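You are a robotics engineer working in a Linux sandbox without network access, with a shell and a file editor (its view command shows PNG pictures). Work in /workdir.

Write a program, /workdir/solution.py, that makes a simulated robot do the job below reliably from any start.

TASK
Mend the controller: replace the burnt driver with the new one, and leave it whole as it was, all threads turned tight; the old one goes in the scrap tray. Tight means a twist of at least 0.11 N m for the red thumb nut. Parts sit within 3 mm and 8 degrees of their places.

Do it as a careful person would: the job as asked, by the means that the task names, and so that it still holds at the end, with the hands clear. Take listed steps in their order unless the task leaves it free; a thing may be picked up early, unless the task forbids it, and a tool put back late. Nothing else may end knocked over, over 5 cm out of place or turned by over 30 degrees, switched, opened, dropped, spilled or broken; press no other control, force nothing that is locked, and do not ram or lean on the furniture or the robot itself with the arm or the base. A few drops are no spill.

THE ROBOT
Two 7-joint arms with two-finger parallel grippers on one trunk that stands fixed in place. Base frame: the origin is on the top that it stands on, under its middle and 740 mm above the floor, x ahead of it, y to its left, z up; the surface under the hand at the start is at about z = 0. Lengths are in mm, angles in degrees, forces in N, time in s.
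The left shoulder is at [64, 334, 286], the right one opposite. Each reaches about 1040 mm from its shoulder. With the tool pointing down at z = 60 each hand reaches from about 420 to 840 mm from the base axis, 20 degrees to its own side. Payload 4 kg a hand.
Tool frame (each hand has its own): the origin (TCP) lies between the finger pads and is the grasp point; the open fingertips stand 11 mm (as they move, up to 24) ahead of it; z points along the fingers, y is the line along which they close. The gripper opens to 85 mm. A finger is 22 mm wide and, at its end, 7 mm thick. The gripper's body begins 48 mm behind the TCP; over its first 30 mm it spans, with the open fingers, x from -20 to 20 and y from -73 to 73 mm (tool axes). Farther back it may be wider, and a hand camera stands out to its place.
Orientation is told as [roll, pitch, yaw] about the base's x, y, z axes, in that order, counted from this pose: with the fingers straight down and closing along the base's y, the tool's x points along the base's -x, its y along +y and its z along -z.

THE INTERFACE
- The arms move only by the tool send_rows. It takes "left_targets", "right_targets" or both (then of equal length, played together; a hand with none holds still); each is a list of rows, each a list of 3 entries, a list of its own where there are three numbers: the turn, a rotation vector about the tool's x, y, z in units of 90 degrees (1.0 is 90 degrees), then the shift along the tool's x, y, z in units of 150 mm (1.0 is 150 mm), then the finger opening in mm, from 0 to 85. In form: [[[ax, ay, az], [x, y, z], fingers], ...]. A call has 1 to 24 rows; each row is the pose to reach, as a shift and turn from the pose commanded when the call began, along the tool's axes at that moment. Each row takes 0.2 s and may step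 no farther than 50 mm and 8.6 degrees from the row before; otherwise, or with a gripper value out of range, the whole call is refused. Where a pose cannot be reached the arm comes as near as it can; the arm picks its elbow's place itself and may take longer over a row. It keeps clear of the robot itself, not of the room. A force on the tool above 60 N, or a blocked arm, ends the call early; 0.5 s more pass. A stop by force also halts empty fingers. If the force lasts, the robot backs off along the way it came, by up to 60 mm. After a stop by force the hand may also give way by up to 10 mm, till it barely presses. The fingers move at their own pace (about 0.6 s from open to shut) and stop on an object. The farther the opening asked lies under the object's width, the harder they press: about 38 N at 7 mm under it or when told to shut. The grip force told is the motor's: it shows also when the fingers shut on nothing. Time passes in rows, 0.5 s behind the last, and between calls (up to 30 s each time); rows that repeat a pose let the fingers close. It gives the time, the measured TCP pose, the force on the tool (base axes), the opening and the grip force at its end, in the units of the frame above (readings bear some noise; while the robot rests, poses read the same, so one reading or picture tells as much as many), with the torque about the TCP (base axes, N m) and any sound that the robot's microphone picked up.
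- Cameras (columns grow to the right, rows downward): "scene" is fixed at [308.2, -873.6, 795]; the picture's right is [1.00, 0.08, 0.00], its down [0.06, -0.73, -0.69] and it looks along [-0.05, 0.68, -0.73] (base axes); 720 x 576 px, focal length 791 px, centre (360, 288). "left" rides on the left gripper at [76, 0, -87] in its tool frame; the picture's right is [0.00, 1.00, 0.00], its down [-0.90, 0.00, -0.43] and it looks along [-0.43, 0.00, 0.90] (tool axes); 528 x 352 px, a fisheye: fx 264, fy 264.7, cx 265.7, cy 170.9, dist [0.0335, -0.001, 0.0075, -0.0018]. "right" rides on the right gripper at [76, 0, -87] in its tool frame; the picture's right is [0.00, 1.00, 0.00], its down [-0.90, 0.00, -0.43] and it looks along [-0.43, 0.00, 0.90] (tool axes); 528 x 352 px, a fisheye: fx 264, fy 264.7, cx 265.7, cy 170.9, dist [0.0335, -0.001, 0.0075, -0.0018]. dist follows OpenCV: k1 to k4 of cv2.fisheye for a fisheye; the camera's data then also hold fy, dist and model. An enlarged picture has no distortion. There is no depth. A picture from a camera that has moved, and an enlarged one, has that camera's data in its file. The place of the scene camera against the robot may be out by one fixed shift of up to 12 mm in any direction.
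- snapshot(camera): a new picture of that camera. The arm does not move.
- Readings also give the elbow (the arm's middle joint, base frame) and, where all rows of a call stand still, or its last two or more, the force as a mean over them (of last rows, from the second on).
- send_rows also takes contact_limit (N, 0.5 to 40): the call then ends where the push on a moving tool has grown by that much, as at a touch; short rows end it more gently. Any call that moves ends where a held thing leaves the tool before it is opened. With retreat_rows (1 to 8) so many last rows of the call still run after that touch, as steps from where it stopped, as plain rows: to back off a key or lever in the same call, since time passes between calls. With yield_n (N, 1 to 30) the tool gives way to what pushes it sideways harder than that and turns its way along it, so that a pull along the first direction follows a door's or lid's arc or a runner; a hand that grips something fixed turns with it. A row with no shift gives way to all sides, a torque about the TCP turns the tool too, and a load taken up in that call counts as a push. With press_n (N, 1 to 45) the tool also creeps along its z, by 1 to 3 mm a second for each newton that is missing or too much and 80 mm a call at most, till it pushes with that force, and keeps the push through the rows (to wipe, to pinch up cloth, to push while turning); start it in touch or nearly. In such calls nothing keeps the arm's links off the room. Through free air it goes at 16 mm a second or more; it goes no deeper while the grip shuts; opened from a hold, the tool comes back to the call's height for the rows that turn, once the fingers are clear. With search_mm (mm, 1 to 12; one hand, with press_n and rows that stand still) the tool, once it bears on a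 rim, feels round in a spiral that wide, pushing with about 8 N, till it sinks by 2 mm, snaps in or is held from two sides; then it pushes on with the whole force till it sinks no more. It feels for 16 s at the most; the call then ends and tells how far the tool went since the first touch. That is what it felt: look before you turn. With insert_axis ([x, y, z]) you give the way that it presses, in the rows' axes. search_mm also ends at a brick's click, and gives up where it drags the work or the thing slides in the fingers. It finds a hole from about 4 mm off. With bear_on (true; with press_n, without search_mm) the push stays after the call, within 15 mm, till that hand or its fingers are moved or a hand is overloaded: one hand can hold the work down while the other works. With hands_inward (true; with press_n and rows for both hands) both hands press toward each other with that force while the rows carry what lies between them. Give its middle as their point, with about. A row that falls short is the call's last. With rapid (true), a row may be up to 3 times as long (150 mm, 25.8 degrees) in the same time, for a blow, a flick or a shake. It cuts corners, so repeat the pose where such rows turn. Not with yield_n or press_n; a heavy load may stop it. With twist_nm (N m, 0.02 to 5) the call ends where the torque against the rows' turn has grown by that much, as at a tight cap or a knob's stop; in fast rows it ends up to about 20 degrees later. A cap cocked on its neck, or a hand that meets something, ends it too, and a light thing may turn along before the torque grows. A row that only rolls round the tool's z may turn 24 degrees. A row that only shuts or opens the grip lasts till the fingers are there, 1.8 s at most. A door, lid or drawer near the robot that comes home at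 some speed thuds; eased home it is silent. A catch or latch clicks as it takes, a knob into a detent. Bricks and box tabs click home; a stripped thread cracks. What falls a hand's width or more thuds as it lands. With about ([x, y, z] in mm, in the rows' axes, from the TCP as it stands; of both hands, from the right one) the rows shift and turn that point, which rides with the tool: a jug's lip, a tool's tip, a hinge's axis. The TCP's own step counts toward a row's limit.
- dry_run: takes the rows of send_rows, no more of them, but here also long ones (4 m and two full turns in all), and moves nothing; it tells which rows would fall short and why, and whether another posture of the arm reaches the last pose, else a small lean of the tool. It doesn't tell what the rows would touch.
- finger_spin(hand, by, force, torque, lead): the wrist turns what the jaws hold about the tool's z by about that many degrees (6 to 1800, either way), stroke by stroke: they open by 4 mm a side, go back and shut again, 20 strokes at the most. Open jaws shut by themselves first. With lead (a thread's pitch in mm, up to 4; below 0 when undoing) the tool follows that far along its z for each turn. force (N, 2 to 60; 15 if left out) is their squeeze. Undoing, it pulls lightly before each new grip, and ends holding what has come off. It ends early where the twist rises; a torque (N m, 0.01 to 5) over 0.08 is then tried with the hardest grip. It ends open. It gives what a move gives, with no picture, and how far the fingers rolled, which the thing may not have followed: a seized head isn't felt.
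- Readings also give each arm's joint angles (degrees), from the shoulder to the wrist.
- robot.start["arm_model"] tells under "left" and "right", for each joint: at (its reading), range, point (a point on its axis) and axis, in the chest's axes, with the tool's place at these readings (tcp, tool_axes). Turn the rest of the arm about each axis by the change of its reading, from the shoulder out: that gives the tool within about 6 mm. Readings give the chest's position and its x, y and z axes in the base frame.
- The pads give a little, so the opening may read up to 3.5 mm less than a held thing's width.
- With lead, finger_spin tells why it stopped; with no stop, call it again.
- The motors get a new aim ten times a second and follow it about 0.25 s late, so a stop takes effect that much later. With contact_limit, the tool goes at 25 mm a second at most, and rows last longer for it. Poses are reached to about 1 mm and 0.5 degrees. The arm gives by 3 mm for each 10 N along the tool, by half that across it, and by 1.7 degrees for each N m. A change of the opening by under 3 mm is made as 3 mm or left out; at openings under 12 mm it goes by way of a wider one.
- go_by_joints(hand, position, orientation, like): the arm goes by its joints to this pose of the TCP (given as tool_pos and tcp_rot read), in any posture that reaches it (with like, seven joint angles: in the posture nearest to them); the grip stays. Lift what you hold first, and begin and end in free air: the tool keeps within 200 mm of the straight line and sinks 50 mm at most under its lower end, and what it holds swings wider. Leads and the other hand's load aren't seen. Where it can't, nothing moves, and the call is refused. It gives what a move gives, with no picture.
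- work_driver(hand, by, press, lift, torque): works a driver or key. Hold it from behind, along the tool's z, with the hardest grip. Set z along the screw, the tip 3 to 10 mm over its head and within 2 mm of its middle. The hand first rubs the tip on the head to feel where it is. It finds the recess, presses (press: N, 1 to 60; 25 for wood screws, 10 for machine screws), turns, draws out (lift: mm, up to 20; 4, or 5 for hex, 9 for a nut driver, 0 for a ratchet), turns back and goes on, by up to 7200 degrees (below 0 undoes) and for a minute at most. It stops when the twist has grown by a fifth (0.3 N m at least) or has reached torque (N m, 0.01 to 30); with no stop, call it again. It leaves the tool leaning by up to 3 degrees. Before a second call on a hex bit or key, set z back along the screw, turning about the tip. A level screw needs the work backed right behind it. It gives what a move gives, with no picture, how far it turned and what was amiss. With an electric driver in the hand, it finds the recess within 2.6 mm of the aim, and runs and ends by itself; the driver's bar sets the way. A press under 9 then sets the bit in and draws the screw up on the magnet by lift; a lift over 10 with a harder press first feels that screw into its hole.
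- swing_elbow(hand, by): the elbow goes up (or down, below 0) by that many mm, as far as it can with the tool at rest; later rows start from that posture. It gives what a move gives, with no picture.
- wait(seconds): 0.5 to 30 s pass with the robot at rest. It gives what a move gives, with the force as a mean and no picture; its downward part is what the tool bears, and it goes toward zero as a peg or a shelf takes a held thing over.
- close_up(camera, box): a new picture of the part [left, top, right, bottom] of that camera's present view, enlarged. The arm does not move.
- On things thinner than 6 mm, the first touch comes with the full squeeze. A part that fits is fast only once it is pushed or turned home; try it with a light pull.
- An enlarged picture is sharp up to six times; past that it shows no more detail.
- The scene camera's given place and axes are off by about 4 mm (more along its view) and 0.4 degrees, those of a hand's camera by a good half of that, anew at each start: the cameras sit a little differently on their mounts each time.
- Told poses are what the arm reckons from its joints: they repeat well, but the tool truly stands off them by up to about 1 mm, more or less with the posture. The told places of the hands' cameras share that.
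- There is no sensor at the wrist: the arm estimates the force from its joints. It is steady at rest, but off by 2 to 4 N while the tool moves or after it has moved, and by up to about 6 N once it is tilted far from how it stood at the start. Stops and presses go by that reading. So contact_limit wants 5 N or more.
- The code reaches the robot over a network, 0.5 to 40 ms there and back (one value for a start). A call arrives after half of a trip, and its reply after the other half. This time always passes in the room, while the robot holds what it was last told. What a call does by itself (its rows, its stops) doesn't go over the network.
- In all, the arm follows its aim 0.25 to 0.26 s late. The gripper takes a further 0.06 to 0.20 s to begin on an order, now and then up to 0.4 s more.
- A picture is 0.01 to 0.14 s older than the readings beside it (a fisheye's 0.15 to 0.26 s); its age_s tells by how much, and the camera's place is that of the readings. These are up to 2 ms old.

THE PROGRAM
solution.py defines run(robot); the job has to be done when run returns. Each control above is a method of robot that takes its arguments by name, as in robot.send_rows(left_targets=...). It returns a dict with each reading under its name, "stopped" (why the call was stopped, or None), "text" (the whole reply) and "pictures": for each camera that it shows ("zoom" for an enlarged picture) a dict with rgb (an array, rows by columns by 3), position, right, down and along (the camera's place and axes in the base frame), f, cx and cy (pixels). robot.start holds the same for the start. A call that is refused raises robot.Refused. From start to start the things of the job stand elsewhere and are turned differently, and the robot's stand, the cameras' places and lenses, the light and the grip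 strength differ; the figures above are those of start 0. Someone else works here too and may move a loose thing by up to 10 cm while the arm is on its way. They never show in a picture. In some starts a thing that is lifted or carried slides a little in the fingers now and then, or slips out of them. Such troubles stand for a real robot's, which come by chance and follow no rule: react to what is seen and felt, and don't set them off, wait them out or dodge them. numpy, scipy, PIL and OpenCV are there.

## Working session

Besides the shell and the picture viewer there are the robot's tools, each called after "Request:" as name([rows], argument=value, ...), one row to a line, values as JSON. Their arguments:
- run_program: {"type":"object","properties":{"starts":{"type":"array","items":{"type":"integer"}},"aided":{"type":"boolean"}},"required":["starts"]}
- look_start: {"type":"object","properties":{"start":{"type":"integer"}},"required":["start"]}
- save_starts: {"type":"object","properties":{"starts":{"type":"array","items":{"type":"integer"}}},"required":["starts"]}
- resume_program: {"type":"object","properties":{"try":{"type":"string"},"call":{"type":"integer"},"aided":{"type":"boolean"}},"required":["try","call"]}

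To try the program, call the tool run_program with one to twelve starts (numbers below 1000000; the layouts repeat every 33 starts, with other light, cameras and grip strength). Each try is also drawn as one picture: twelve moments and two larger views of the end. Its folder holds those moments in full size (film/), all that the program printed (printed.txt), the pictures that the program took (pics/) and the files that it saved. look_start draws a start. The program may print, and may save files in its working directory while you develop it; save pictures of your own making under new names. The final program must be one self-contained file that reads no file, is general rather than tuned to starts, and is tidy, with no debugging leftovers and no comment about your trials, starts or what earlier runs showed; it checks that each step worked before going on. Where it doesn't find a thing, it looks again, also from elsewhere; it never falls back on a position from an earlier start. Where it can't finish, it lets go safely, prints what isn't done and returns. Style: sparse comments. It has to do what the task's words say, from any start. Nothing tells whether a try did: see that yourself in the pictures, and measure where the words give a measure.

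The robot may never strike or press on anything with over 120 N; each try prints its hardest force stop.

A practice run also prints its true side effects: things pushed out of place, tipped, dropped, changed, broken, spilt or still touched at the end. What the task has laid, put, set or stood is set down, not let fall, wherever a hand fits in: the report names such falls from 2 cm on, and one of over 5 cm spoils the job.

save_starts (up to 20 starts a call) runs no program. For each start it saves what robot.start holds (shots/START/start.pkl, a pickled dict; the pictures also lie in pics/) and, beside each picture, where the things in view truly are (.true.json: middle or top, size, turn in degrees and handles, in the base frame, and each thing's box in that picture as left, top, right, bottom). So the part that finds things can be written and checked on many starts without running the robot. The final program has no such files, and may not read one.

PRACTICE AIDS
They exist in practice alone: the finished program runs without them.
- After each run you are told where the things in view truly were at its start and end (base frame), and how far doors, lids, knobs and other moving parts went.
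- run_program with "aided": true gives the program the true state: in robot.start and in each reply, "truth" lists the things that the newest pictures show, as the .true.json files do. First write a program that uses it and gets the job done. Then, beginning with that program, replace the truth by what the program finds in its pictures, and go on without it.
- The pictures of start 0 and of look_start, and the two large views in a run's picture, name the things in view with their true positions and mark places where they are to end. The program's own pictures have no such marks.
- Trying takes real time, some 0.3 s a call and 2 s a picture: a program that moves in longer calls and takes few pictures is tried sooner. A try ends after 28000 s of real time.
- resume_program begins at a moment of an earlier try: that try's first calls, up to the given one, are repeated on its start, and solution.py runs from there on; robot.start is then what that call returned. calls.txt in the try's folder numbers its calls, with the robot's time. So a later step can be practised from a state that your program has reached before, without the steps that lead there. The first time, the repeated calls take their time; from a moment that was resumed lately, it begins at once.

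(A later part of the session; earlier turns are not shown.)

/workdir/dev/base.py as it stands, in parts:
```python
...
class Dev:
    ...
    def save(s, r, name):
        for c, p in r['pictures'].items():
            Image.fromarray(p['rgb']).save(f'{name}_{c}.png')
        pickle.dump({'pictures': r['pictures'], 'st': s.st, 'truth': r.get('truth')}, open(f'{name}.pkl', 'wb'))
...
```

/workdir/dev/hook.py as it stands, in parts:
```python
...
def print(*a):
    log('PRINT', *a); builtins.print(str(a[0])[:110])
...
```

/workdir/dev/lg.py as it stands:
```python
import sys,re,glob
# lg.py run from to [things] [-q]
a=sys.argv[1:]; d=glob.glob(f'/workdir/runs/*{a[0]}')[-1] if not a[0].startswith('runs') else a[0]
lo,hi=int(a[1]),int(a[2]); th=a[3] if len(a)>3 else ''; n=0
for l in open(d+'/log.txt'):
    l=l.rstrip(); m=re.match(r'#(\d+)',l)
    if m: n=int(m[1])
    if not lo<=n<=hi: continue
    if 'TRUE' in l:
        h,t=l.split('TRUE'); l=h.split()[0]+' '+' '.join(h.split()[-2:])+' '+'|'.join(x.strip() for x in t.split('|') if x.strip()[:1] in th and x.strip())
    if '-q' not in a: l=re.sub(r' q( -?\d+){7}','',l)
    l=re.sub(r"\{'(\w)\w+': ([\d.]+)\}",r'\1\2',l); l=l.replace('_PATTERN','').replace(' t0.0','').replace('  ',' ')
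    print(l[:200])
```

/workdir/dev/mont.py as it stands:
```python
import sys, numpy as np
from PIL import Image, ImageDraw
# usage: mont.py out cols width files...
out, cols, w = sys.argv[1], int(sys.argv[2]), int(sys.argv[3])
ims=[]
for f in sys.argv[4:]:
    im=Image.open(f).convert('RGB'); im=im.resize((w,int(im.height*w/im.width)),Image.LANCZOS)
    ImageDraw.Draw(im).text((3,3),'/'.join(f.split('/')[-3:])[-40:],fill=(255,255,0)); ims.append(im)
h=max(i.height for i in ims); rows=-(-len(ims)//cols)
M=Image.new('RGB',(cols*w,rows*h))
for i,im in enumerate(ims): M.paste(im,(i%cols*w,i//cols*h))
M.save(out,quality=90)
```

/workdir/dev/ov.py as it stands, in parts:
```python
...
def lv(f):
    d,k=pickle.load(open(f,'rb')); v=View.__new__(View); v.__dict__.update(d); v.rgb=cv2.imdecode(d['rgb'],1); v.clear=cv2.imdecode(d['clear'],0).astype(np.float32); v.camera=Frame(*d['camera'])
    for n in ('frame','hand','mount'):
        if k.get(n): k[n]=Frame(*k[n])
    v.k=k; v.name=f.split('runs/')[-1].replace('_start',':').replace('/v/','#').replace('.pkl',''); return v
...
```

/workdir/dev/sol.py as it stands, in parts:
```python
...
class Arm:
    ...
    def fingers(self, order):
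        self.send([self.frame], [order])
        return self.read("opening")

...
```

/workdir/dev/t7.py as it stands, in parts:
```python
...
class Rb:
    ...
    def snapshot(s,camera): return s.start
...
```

```bash
cd /workdir && python3 dev/lg.py 017_start27 196 260 N | grep -v "match\|spot\|grip \|stroke r" | cut -c1-150; python3 - <<'E'
import sys; sys.path.insert(0,'dev')
from ov import *
v=lv('runs/017_start27/v/0203_heldthumb.pkl'); print(v.truth)
E
```

```text
#196 close_up right N 330 54 7 y61 t0|N 294 324 7 y82 t0
  MEASURE thumb nut True 293.5 326.0 0.0 y-40.0 share 1.00
#197 t369.1 fetch/go_down_to r1 p 293.4 326.3 42.3 r 0.0 -0.2 140.2 F 0.7 1.1 -0.3 Tz -0.03 o36.0 g0.1
#198 t370.4 fetch/go_down_to r4 c9 p 292.9 325.2 25.3 r 0.1 -0.1 140.2 F -0.8 1.7 0.2 Tz 0.16 o36.0 g0.1
#199 t371.4 grasp/fingers r1 p 293.6 326.3 26.8 r 0.1 -0.1 140.2 F -0.3 1.4 -0.1 Tz 0.14 o20.9 g16.1
#200 t374.0 travel/follow r10 p 287.9 232.7 129.1 r -0.2 -0.1 -172.1 F 0.7 2.0 -0.8 Tz 0.02 o20.9 g16.1
#201 t376.3 travel/follow r9 p 273.4 130.2 118.1 r 0.0 -0.1 -117.3 F 0.1 1.8 0.1 Tz 0.03 o20.9 g16.7
#202 close_up right N 330 54 7 y61 t0|N 274 132 98 y-175 t0
  MEASURE controller True 233.8 170.3 -0.0 y-46.4 share 0.83
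#203 close_up right N 330 54 7 y61 t0|N 274 132 98 y-175 t0
  HELD thumb nut True -0.4 0.0 8.9 -180.0 -0.4 tilt 0.4 share 0.98
#204 t377.3 screw_on/lower r1 p 272.5 129.1 98.9 r 0.0 -0.2 -117.4 F 0.3 0.9 -1.3 Tz 0.17 o20.9 g16.5
#205 t379.4 screw_on/lower r9 c6.0 p 272.3 129.4 92.7 r 0.0 -0.2 -117.4 F -0.1 -0.8 -0.4 Tz 0.13 o20.9 g16.6 STOP stopped in row 8 (right hand): the f
  lower short 3.1
#206 t380.1 screw_on/rise r1 p 272.0 129.2 123.6 r 0.0 0.0 -117.4 F -1.1 -0.9 -1.4 Tz -0.08 o20.9 g16.6
#207 snapshot scene N 330 54 7 y61 t0|N 273 131 103 y-175 t0
#208 t383.5 travel/follow r8 p 167.5 71.6 40.8 r 0.1 0.0 -99.8 F -1.1 1.3 0.0 Tz -0.05 o20.9 g16.3
#209 t384.2 set_down/lower r1 p 167.6 71.3 40.5 r 0.0 -0.1 -99.8 F -1.2 1.0 -0.1 Tz -0.05 o20.9 g16.1
#210 t387.3 set_down/lower r11 c6.0 p 168.2 71.7 26.5 r 0.0 -0.1 -99.8 F 0.0 -0.3 0.5 Tz 0.19 o20.9 g17.0 STOP stopped in row 11 (right hand): the for
  lower short -2.4
#211 t388.2 let_go/fingers r1 p 168.2 71.7 26.4 r 0.0 -0.1 -99.8 F 0.0 0.0 0.1 Tz 0.19 o36.0 g0.1
#212 t389.1 let_go/rise r2 p 168.0 70.9 63.0 r 0.1 0.0 -99.8 F -0.5 -1.1 -1.7 Tz -0.17 o36.0 g0.0
PRINT tighten the second thumb nut: a thumb nut does not go over its stud
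#213 t390.0 hover/travel r1 p 168.4 71.9 62.9 r 0.0 0.0 -100.3 F 0.0 -1.0 -1.2 Tz -0.17 o36.0 g0.1
#214 close_up right N 330 54 7 y61 t0|N 169 73 7 y-158 t0
  MEASURE thumb nut True 168.2 73.7 0.0 y-100.0 share 1.00
#215 t390.8 fetch/go_down_to r1 p 167.6 73.3 41.5 r 0.0 -0.1 -100.3 F -1.5 0.0 1.0 Tz 0.0 o36.0 g0.1
#216 t392.2 fetch/go_down_to r4 c9 p 168.0 73.8 26.1 r 0.0 0.0 -100.3 F -0.7 0.2 0.1 Tz 0.05 o36.0 g0.0
#217 t393.1 grasp/fingers r1 p 168.0 73.8 26.0 r 0.0 -0.1 -100.3 F -0.6 0.1 0.0 Tz 0.05 o20.9 g16.4
#218 t395.3 travel/follow r8 p 272.7 129.3 118.6 r 0.0 0.3 -117.4 F 0.1 -0.2 -0.4 Tz 0.05 o20.9 g16.2
#219 close_up right N 330 54 7 y61 t0|N 273 129 99 y-175 t0
  MEASURE controller True 234.5 169.6 -0.0 y-46.5 share 0.84
#220 close_up right N 330 54 7 y61 t0|N 273 129 99 y-175 t0
  HELD thumb nut True -1.7 0.0 8.0 -0.0 -0.3 tilt 0.3 share 0.96
#221 t396.2 screw_on/lower r1 p 273.2 130.7 97.2 r -0.1 0.3 -117.3 F 1.0 -0.7 0.4 Tz -0.11 o20.9 g16.7
#222 t398.5 screw_on/lower r9 c6.0 p 273.5 129.4 90.4 r -0.1 0.2 -117.3 F -0.8 1.2 -0.2 Tz 0.03 o20.9 g16.5 STOP stopped in row 9 (right hand): the fo
  lower short 1.7
REFUSED send_rows row 1 steps farther than a row can; nothing moved
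PRINT tighten the second thumb nut: row 1 steps farther than a row can; nothing moved
#223 t399.6 hover/travel r2 p 272.8 129.6 123.7 r -0.2 -0.1 -117.3 F -1.0 -0.1 -0.9 Tz -0.01 o36.0 g0.0
#224 close_up right N 330 54 7 y61 t0|N 273 129 68 y-172 t0
  MEASURE thumb nut True 272.8 128.6 60.7 y-117.3 share 1.00
#225 t400.4 fetch/go_down_to r1 p 272.4 129.0 102.8 r 0.2 -0.1 -117.3 F 0.6 0.1 0.7 Tz 0.11 o36.0 g0.1
#226 t401.8 fetch/go_down_to r4 c9 p 273.6 128.8 87.3 r 0.3 -0.2 -117.3 F -1.3 1.6 -0.5 Tz 0.11 o36.0 g0.0
#227 t402.7 grasp/fingers r1 p 272.9 129.2 87.5 r 0.1 -0.1 -117.3 F -2.5 3.1 -0.2 Tz 0.09 o20.5 g16.7
#228 t404.9 lift/rise r8 c30 p 273.1 129.5 111.5 r 0.3 -0.1 -117.3 F -1.8 -0.3 -1.6 Tz -0.15 o20.5 g16.5
#229 t405.6 hover/travel r1 p 273.7 130.1 119.2 r 0.2 -0.1 -117.3 F 0.3 0.3 -1.7 Tz -0.09 o20.5 g16.4
#230 close_up right N 330 54 7 y61 t0|N 274 130 99 y-173 t1
  MEASURE controller True 233.9 168.5 -0.0 y-47.0 share 0.85
#231 close_up right N 330 54 7 y61 t0|N 274 130 99 y-173 t1
  HELD thumb nut True -1.6 -0.0 8.3 -0.0 -0.8 tilt 0.8 share 1.00
#232 t406.6 screw_on/lower r1 p 272.9 129.4 98.4 r 0.3 -0.1 -117.3 F -0.5 0.5 -1.4 Tz 0.2 o20.5 g16.5
#233 t408.5 screw_on/lower r9 c6.0 p 272.9 129.3 91.5 r 0.3 -0.2 -117.3 F -0.7 -0.1 1.6 Tz 0.23 o20.5 g16.3 STOP stopped in row 7 (right hand): the fo
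  lower short 2.5
#234 t409.2 screw_on/rise r1 p 273.6 128.8 121.9 r 0.2 -0.1 -117.3 F 0.1 0.3 -2.3 Tz -0.05 o20.5 g16.2
#235 snapshot scene N 330 54 7 y61 t0|N 273 128 102 y-173 t1
#236 t412.6 travel/follow r8 p 167.5 74.5 40.2 r -0.3 -0.1 -100.4 F -0.7 -0.5 -0.3 Tz 0.05 o20.5 g16.9
#237 t413.3 set_down/lower r1 p 168.5 73.5 40.3 r -0.1 0.4 -99.9 F -0.3 0.8 -0.7 Tz -0.07 o20.5 g16.6
#238 t416.1 set_down/lower r11 c6.0 p 168.5 73.6 26.6 r -0.1 0.3 -99.9 F -1.0 0.0 -0.4 Tz 0.03 o20.5 g16.7 STOP stopped in row 11 (right hand): the fo
  lower short -1.7
#239 t417.1 let_go/fingers r1 p 168.5 73.6 26.5 r -0.1 0.3 -99.9 F -0.8 0.2 -1.1 Tz 0.02 o36.0 g0.0
#240 t418.0 let_go/rise r2 p 169.1 74.0 62.6 r 0.0 0.4 -99.9 F 0.0 -0.6 -1.2 Tz -0.19 o36.0 g0.0
PRINT tighten the second thumb nut: a thumb nut does not go over its stud
PRINT Not done: tighten the second thumb nut; tighten the first thumb nut; take the hands away
[{'name': 'plotter controller', 'centre': [234.0, 170.0, 33.0], 'size': [156.0, 84.0, 66.0], 'yaw': -47.0, 'tilt': 0, 'foot_top_z': [0.0, 66.0]}, {'name': 'fan hood', 'centre': [234.0, 170.0, 36.0], 'size': [136.0, 56.0, 40.0], 'yaw': -46.0, 'tilt': 0, 'foot_top_z': [16.0, 56.0]}, {'name': 'driver', 'centre': [212.0, 193.0, 34.0], 'size': [21.0, 26.0, 22.0], 'yaw': -47.0, 'tilt': 0, 'foot_top_z': [23.0, 45.0]}, {'name': 'driver', 'centre': [256.0, 146.0, 34.0], 'size': [21.0, 26.0, 22.0], 'yaw': -47.0, 'tilt': 0, 'foot_top_z': [23.0, 45.0]}, {'name': 'driver', 'centre': [234.0, 170.0, 33.0], 'size': [21.0, 26.0, 22.0], 'yaw': -47.0, 'tilt': 1, 'foot_top_z': [21.0, 44.0]}, {'name': 'red thumb nut', 'centre': [330.0, 54.0, 7.0], 'size': [21.0, 21.0, 13.0], 'yaw': 61.0, 'tilt': 0, 'foot_top_z': [0.0, 13.0]}, {'name': 'red thumb nut', 'centre': [274.0, 132.0, 98.0], 'size':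 [21.0, 21.0, 13.0], 'yaw': -175.0, 'tilt': 0, 'foot_top_z': [92.0, 105.0]}, {'name': 'burnt driver', 'centre': [224.0, -51.0, 15.0], 'size': [21.0, 26.0, 22.0], 'yaw': -60.0, 'tilt': 0, 'foot_top_z': [4.0, 26.0]}, {'name': 'scrap tray', 'top': [225.0, -75.0, 4.0], 'size': [100.0, 74.0], 'yaw': -90.0}, {'name': 'leaflet', 'centre': [481.0, 131.0, 133.0], 'size': [420.0, 193.0, 265.0], 'yaw': -80.0, 'tilt': 0, 'foot_top_z': [0.0, 265.0]}, {'name': 'scrap tray', 'centre': [225.0, -75.0, 14.0], 'size': [110.0, 85.0, 28.0], 'yaw': -90.0, 'tilt': 0, 'foot_top_z': [0.0, 28.0]}, {'name': 'spares holder', 'centre': [95.0, -65.0, 6.0], 'size': [116.0, 40.0, 12.0], 'yaw': -90.0, 'tilt': 0, 'foot_top_z': [0.0, 12.0]}]
```

```bash
cd /workdir && python3 dev/ov.py 3 520 017:27:0152 017:27:0153 017:27:0174 017:27:0188 017:27:0202 017:27:0203
```

```text
(no output)
```

View /workdir/pics/m.jpg

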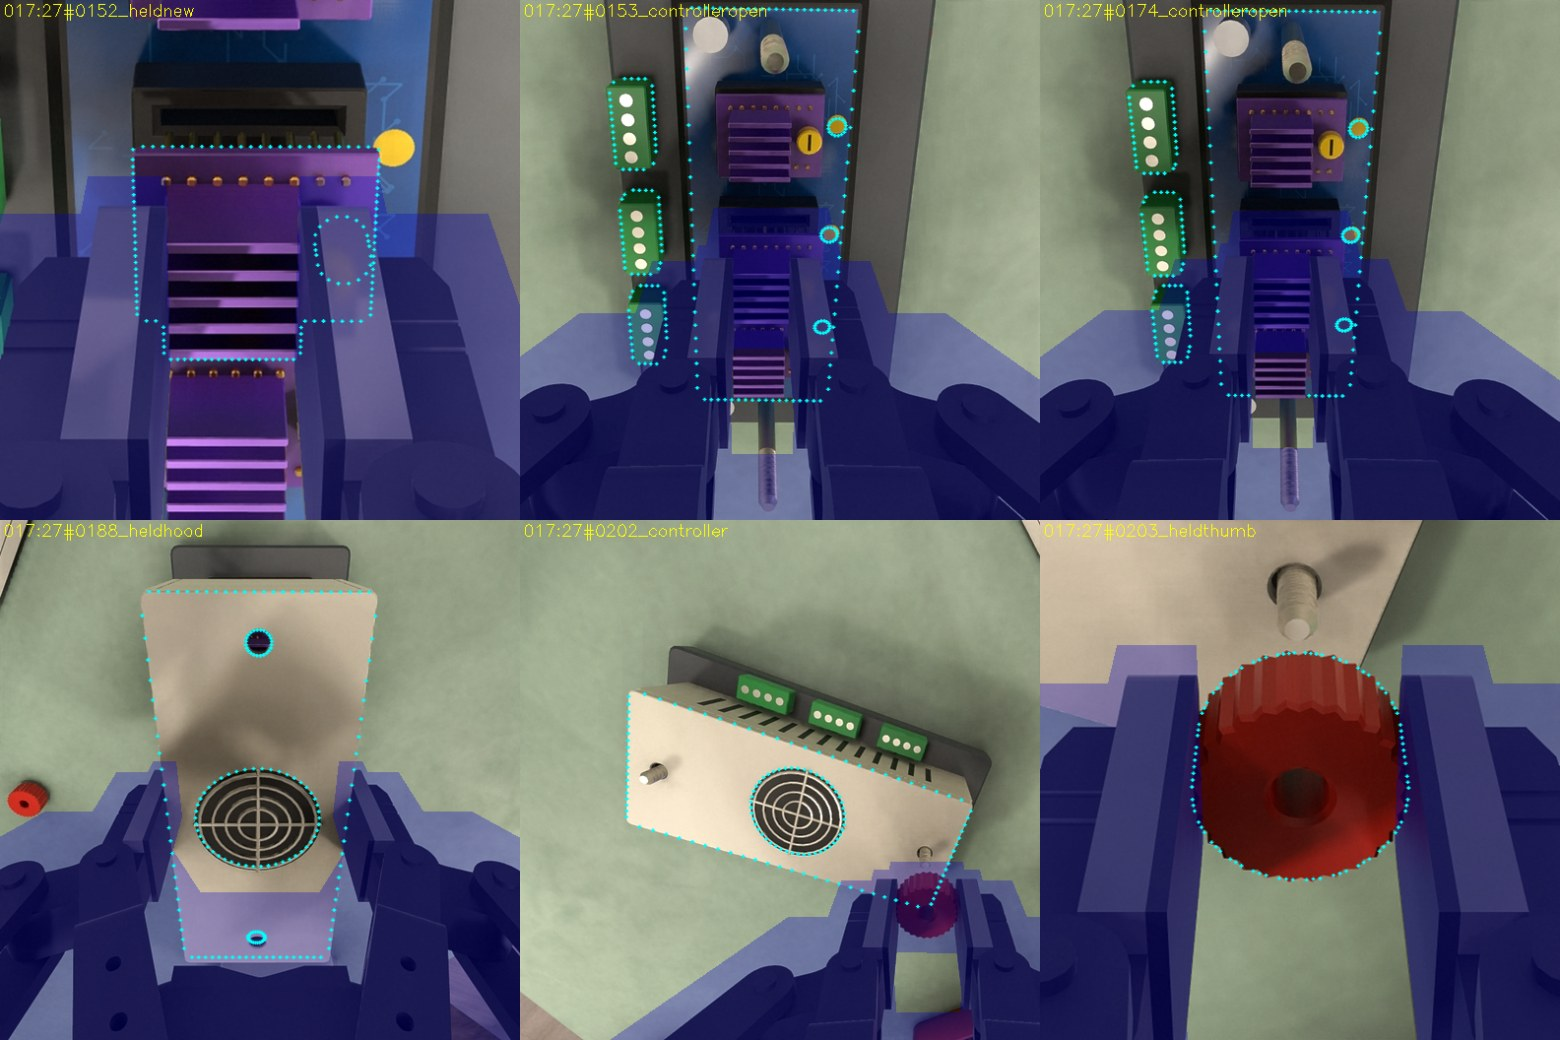

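```bash
cd /workdir
cat > solution.py <<'E'
import numpy as np
def run(robot):
    def mv(rows, tag, **k):
        r = robot.send_rows(right_targets=rows, **k)
        extra = ' '.join(l for l in r['text'].split('\n') if not l.startswith(('left', 'right', 'chest', 'clock', 'truth')))[:260]
        print(tag, r['clock'], r['right_tool_pos'], r['right_wrist_force'], r['right_wrist_torque'][2], r['right_opening'], extra)
        return r
    def tr():
        r = robot.snapshot(camera='right')
        print([(t['centre'], t['yaw'], t['tilt'], t['foot_top_z']) for t in r['truth'] if t['name']=='red thumb nut' and t['centre'][2]>20])
    R = lambda x=0,y=0,z=0,o=16,a=0: [[0,0,a/90],[x/150,y/150,z/150],o]
    for off in [(0,0),(2.5,0),(0,-3)]:
        r0 = mv([R(*off, 3)], 'off')
        r = mv([R()]*2, 'search', press_n=8, search_mm=4)
        tr()
        d = np.array(r0['right_tool_pos'])-np.array(r['right_tool_pos'])
        a = np.radians(r['right_tcp_rot'][2]); X=-np.array([np.cos(a),np.sin(a),0]); Y=np.array([-np.sin(a),np.cos(a),0])
        r = mv([R(0,0,-14)], 'up')
        d = np.array([272.5,129.1,98.9])-np.array(r['right_tool_pos'])
        mv([R(d@X,d@Y,-d[2])], 'back')
E
```

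```text
(no output)
```

Request:
resume_program(try="017_start27", call=204, aided=true)

```text
start 27: the program ran to its end; ended at 421 s after 15 calls; force stops 0; side effects: ctl nut is still touched; picture: runs/018_start27/film.png
truly, at the start (base frame, mm): plotter controller middle [234.0, 170.0, 33.0], turned -47.0 degrees; fan hood middle [235.0, 170.0, 36.0], turned -47.0 degrees; driver middle [140.0, 35.0, 11.0], turned -15.0 degrees; red thumb nut middle [196.0, 211.0, 63.0], turned -47.0 degrees; red thumb nut middle [273.0, 129.0, 63.0], turned -47.0 degrees; scrap tray top [225.0, -75.0, 4.0], turned -90.0 degrees; leaflet middle [481.0, 131.0, 133.0], turned -80.0 degrees; scrap tray middle [225.0, -75.0, 14.0], turned -90.0 degrees; spares holder middle [95.0, -65.0, 6.0], turned -90.0 degrees
truly, at the end (base frame, mm): plotter controller middle [233.0, 164.0, 33.0], turned -50.0 degrees; fan hood middle [233.0, 164.0, 36.0], turned -50.0 degrees; driver middle [233.0, 164.0, 33.0], turned -50.0 degrees; red thumb nut middle [330.0, 54.0, 7.0], turned 61.0 degrees; red thumb nut middle [274.0, 132.0, 82.0], turned -174.0 degrees; burnt driver middle [224.0, -51.0, 15.0], turned -60.0 degrees; scrap tray top [225.0, -75.0, 4.0], turned -90.0 degrees; leaflet middle [481.0, 131.0, 133.0], turned -80.0 degrees; scrap tray middle [225.0, -75.0, 14.0], turned -90.0 degrees; spares holder middle [95.0, -65.0, 6.0], turned -90.0 degrees
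off 378.0 [272.3, 128.9, 95.6] [-0.5, 0.7, -1.2] 0.21 20.9 
search 387.4 [272.3, 127.5, 86.5] [-0.3, 1.7, -0.6] 0.11 20.9 the right tool went since the first touch: [-0.1, -1.7, -5.7] stopped in row 2 (right hand): it sank and bears again, or is held from two sides; the commanded pose is now the measured one
[([273.0, 129.0, 68.0], -175.0, 0, [61.0, 74.0])]
up 388.2 [273.5, 128.7, 102.3] [-0.5, -0.2, 1.2] -0.21 21.2 
back 388.9 [271.0, 128.0, 97.3] [-0.3, -0.4, -0.8] 0.04 21.2 
off 389.7 [272.8, 129.8, 93.8] [-0.6, 0.5, 1.3] 0.14 21.2 
search 406.8 [272.3, 120.8, 84.5] [6.0, -4.8, 8.6] -0.02 20.9 the right tool went since the first touch: [-0.7, -9.6, -7.0]
[([273.0, 123.0, 68.0], -176.0, 0, [61.0, 74.0])]
up 407.6 [267.4, 124.5, 96.4] [-0.2, 1.0, 1.1] -0.02 20.9 
back 408.3 [272.4, 127.3, 96.9] [-1.2, -0.8, -0.1] 0.08 20.9 
off 409.1 [269.0, 129.0, 94.2] [0.2, 0.0, 1.3] 0.14 20.9 
search 419.3 [268.6, 132.3, 80.3] [-2.3, 0.5, -1.2] -0.03 20.5 the right tool went since the first touch: [-0.6, 2.4, -6.0] stopped in row 2 (right hand): it sank and bears again, or is held from two sides; the commanded pose is now the measured one
[([270.0, 134.0, 64.0], -174.0, 14, [54.0, 74.0])]
up 420.1 [268.3, 132.1, 94.3] [-1.1, 0.5, -0.9] -0.09 20.5 
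back 420.8 [273.2, 129.5, 99.0] [-0.9, 1.0, -2.2] -0.05 20.5
```

```bash
cd /workdir && cat > dev/raw.py <<'E'
import numpy as np
class Raw:
    def __init__(s, robot, h='right'): s.robot=robot; s.h=h; s.r=robot.start
    def mv(s, rows, tag='', **k):
        h=s.h; r = s.r = s.robot.send_rows(**{h+'_targets':rows}, **k)
        extra = ' '.join(l for l in r['text'].split('\n') if not l.startswith(('left', 'right', 'chest', 'clock', 'truth'))).replace('the commanded pose is now the measured one','').replace('the force on the tool changed by as much as was asked','F').replace('(right hand)','')[:160]
        if tag: print(tag, r['clock'], r[h+'_tool_pos'], r[h+'_tcp_rot'][2], r[h+'_wrist_force'], r[h+'_wrist_torque'][2], r[h+'_opening'], r[h+'_finger_force'], extra)
        return r
    def tr(s, name, zmin=20):
        r = s.robot.snapshot(camera=s.h)
        print('  T', [(t['centre'], t['yaw'], t['tilt'], t['foot_top_z'][0]) for t in r['truth'] if t['name']==name and t['centre'][2]>zmin][-1:], [(t['centre'][:2],t['yaw']) for t in r['truth'] if t['name']=='plotter controller'])
    def to(s, p, o, tag='', n=1, **k):
        r=s.r; a = np.radians(r[s.h+'_tcp_rot'][2]); X=-np.array([np.cos(a),np.sin(a),0]); Y=np.array([-np.sin(a),np.cos(a),0])
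        d = np.array(p)-np.array(r[s.h+'_tool_pos'])
        return s.mv([R(d@X*t,d@Y*t,-d[2]*t,o) for t in np.arange(1,n+1)/n], tag, **k)
def R(x=0,y=0,z=0,o=16,a=0): return [[0,0,a/90],[x/150,y/150,z/150],o]
E
cat dev/raw.py > solution.py; cat >> solution.py <<'E'
def run(robot):
    s=Raw(robot)
    for off in [(0,0),(0,0.8),(1.3,0),(0,-1.5),(-2,0)]:
        s.to([272.3+off[0],127.3+off[1],97],16)
        s.mv([R(z=k) for k in np.arange(1,13)], f'{off} down', contact_limit=5)
        s.mv([R(a=-k*15) for k in np.arange(1,5)]+[R(a=-60+k*15) for k in np.arange(1,5)], 'turn', press_n=6)
        s.tr('red thumb nut')
        s.mv([R(a=-k*20) for k in np.arange(1,4)])
        s.mv([R(z=-k*2) for k in np.arange(1,8)], 'up', contact_limit=8)
        s.mv([R(a=k*20) for k in np.arange(1,4)])
E
```

```text
(no output)
```

Request:
resume_program(try="017_start27", call=204, aided=true)

```text
start 27: the program ran to its end; ended at 437 s after 35 calls; force stops 0; side effects: ctl nut is still touched; picture: runs/019_start27/film.png
truly, at the start (base frame, mm): plotter controller middle [234.0, 170.0, 33.0], turned -47.0 degrees; fan hood middle [235.0, 170.0, 36.0], turned -47.0 degrees; driver middle [140.0, 35.0, 11.0], turned -15.0 degrees; red thumb nut middle [196.0, 211.0, 63.0], turned -47.0 degrees; red thumb nut middle [273.0, 129.0, 63.0], turned -47.0 degrees; scrap tray top [225.0, -75.0, 4.0], turned -90.0 degrees; leaflet middle [481.0, 131.0, 133.0], turned -80.0 degrees; scrap tray middle [225.0, -75.0, 14.0], turned -90.0 degrees; spares holder middle [95.0, -65.0, 6.0], turned -90.0 degrees
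truly, at the end (base frame, mm): plotter controller middle [234.0, 168.0, 33.0], turned -47.0 degrees; fan hood middle [234.0, 169.0, 36.0], turned -47.0 degrees; red thumb nut middle [330.0, 54.0, 7.0], turned 61.0 degrees; red thumb nut middle [270.0, 127.0, 79.0], turned -9.0 degrees; burnt driver middle [224.0, -51.0, 15.0], turned -60.0 degrees; scrap tray top [225.0, -75.0, 4.0], turned -90.0 degrees; leaflet middle [481.0, 131.0, 133.0], turned -80.0 degrees; scrap tray middle [225.0, -75.0, 14.0], turned -90.0 degrees; spares holder middle [95.0, -65.0, 6.0], turned -90.0 degrees
(0, 0) down 380.9 [272.0, 127.2, 88.0] -117.3 [-0.1, 0.0, 0.5] 0.07 20.9 16.1 stopped in row 12 : F; the commanded pose now lies on the row's line, as far along as the tool got
turn 384.6 [272.6, 128.5, 84.1] -117.2 [-0.5, 0.4, 4.9] -0.16 20.9 14.7 
  T [([273.0, 129.0, 68.0], 129.0, 0, 61.0)] [([234.0, 169.0], -47.0)]
up 387.8 [271.8, 127.5, 95.1] -57.4 [-1.5, 0.9, -0.9] -0.15 20.9 15.0 
(0, 0.8) down 392.7 [272.2, 128.0, 84.4] -117.3 [-0.3, -0.8, 0.6] 0.16 20.9 15.0 
turn 396.3 [272.3, 128.3, 81.0] -117.1 [-0.2, -2.5, 6.0] -0.06 20.5 16.1 
  T [([272.0, 128.0, 67.0], 74.0, 0, 61.0)] [([234.0, 169.0], -47.0)]
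up 399.5 [272.3, 128.5, 92.1] -57.5 [-1.4, -0.9, -2.9] -0.03 20.5 15.6 
(1.3, 0) down 404.5 [273.5, 126.9, 84.3] -117.3 [-0.2, 0.4, 0.9] 0.03 20.5 15.2 
turn 408.2 [272.5, 128.1, 80.1] -116.6 [-3.9, 1.3, 3.8] 0.12 20.5 15.4 
  T [([273.0, 128.0, 68.0], 52.0, 0, 61.0)] [([234.0, 169.0], -47.0)]
up 411.4 [274.3, 127.0, 92.5] -57.5 [-0.9, 0.4, -1.4] -0.09 20.5 15.4 
(0, -1.5) down 416.3 [272.6, 126.1, 84.6] -117.4 [-0.5, 0.4, 0.1] -0.06 20.5 15.3 
turn 419.9 [271.7, 126.3, 80.0] -116.8 [-1.6, 1.6, 6.7] -0.01 20.5 15.4 
  T [([272.0, 128.0, 68.0], 10.0, 0, 61.0)] [([234.0, 169.0], -47.0)]
up 423.1 [272.5, 125.3, 91.6] -57.6 [-0.6, -0.4, -2.2] -0.16 20.5 15.6 
(-2, 0) down 428.7 [269.6, 127.3, 85.4] -117.3 [-1.2, 1.1, 0.8] 0.02 20.5 15.8 stopped in row 12 : F; the commanded pose now lies on the row's line, as far along as the tool got
turn 432.3 [272.2, 127.6, 80.0] -117.2 [2.8, -0.4, 4.5] 0.03 20.9 14.9 
  T [([272.0, 127.0, 68.0], -8.0, 0, 61.0)] [([234.0, 168.0], -47.0)]
up 435.5 [270.1, 126.7, 91.1] -57.6 [-0.7, -0.6, -0.7] -0.2 20.9 15.4
```

```bash
cd /workdir
cat dev/raw.py > solution.py; cat >> solution.py <<'E'
def run(robot):
    from PIL import Image
    s=Raw(robot)
    a=np.radians(-47); X=np.array([np.cos(a),np.sin(a),0]); Y=np.array([-np.sin(a),np.cos(a),0])
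    for k,off in enumerate([(0,0),(0,0.8),(0,1.6),(0,-0.8),(0,-1.6),(0.8,0),(1.6,0),(-0.8,0),(-1.6,0)]):
        s.to(np.array([235.6,172.1,70.5])+off[0]*X+off[1]*Y,8)
        r=s.mv([R(z=k*.7,o=8) for k in np.arange(1,17)], '', contact_limit=5)
        d=np.array(r['right_tool_pos'])-(235.6,172.1,0)
        print(off, round(d@X,1), round(d@Y,1), d[2], r['right_wrist_force'], 'snap' in r['text'])
        if k in (0,2,6,8): Image.fromarray(robot.close_up(camera='right',box=[215,150,315,250])['pictures']['zoom']['rgb']).save(f'z{k}.png')
        s.mv([R(z=-k*2,o=8) for k in np.arange(1,5)])
E
```

```text
(no output)
```

Request:
resume_program(try="017_start27", call=175, aided=true)

```text
start 27: the program ran to its end; ended at 377 s after 31 calls; force stops 0; side effects: ctl driver y is still touched; picture: runs/020_start27/film.png
truly, at the start (base frame, mm): plotter controller middle [234.0, 170.0, 33.0], turned -47.0 degrees; fan hood middle [235.0, 170.0, 36.0], turned -47.0 degrees; driver middle [140.0, 35.0, 11.0], turned -15.0 degrees; red thumb nut middle [196.0, 211.0, 63.0], turned -47.0 degrees; red thumb nut middle [273.0, 129.0, 63.0], turned -47.0 degrees; scrap tray top [225.0, -75.0, 4.0], turned -90.0 degrees; leaflet middle [481.0, 131.0, 133.0], turned -80.0 degrees; scrap tray middle [225.0, -75.0, 14.0], turned -90.0 degrees; spares holder middle [95.0, -65.0, 6.0], turned -90.0 degrees
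truly, at the end (base frame, mm): plotter controller middle [234.0, 170.0, 33.0], turned -47.0 degrees; fan hood middle [366.0, -161.0, 20.0], turned -80.0 degrees; driver middle [212.0, 193.0, 34.0], turned -47.0 degrees; driver middle [256.0, 146.0, 34.0], turned -47.0 degrees; driver middle [233.0, 171.0, 47.0], turned -47.0 degrees; red thumb nut middle [330.0, 54.0, 7.0], turned 61.0 degrees; red thumb nut middle [294.0, 324.0, 7.0], turned 82.0 degrees; burnt driver middle [224.0, -51.0, 15.0], turned -60.0 degrees; scrap tray top [225.0, -75.0, 4.0], turned -90.0 degrees; leaflet middle [481.0, 131.0, 133.0], turned -80.0 degrees; scrap tray middle [225.0, -75.0, 14.0], turned -90.0 degrees; spares holder middle [95.0, -65.0, 6.0], turned -90.0 degrees
(0, 0) 0.4 -0.4 68.1 [0.4, -1.9, -0.5] False
(0, 0.8) 0.3 1.8 67.8 [-0.3, 0.7, -0.2] False
(0, 1.6) 0.3 1.9 67.8 [-0.7, 0.6, 1.1] False
(0, -0.8) 0.4 -0.3 67.1 [-0.4, 1.9, -1.0] False
(0, -1.6) -0.9 -2.0 67.5 [-0.4, 0.3, -0.2] False
(0.8, 0) 0.3 0.5 67.6 [-1.4, 1.2, 1.3] False
(1.6, 0) 2.2 0.0 67.9 [-1.7, 0.8, -0.3] False
(-0.8, 0) -0.0 0.3 67.1 [0.6, 1.0, 0.3] False
(-1.6, 0) -0.1 0.8 67.3 [1.2, 0.1, 1.3] False
```

```bash
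cd /workdir && python3 dev/mont.py pics/m.jpg 4 440 runs/020_start27/z0.png runs/020_start27/z2.png runs/020_start27/z6.png runs/020_start27/z8.png
```

```text
(no output)
```

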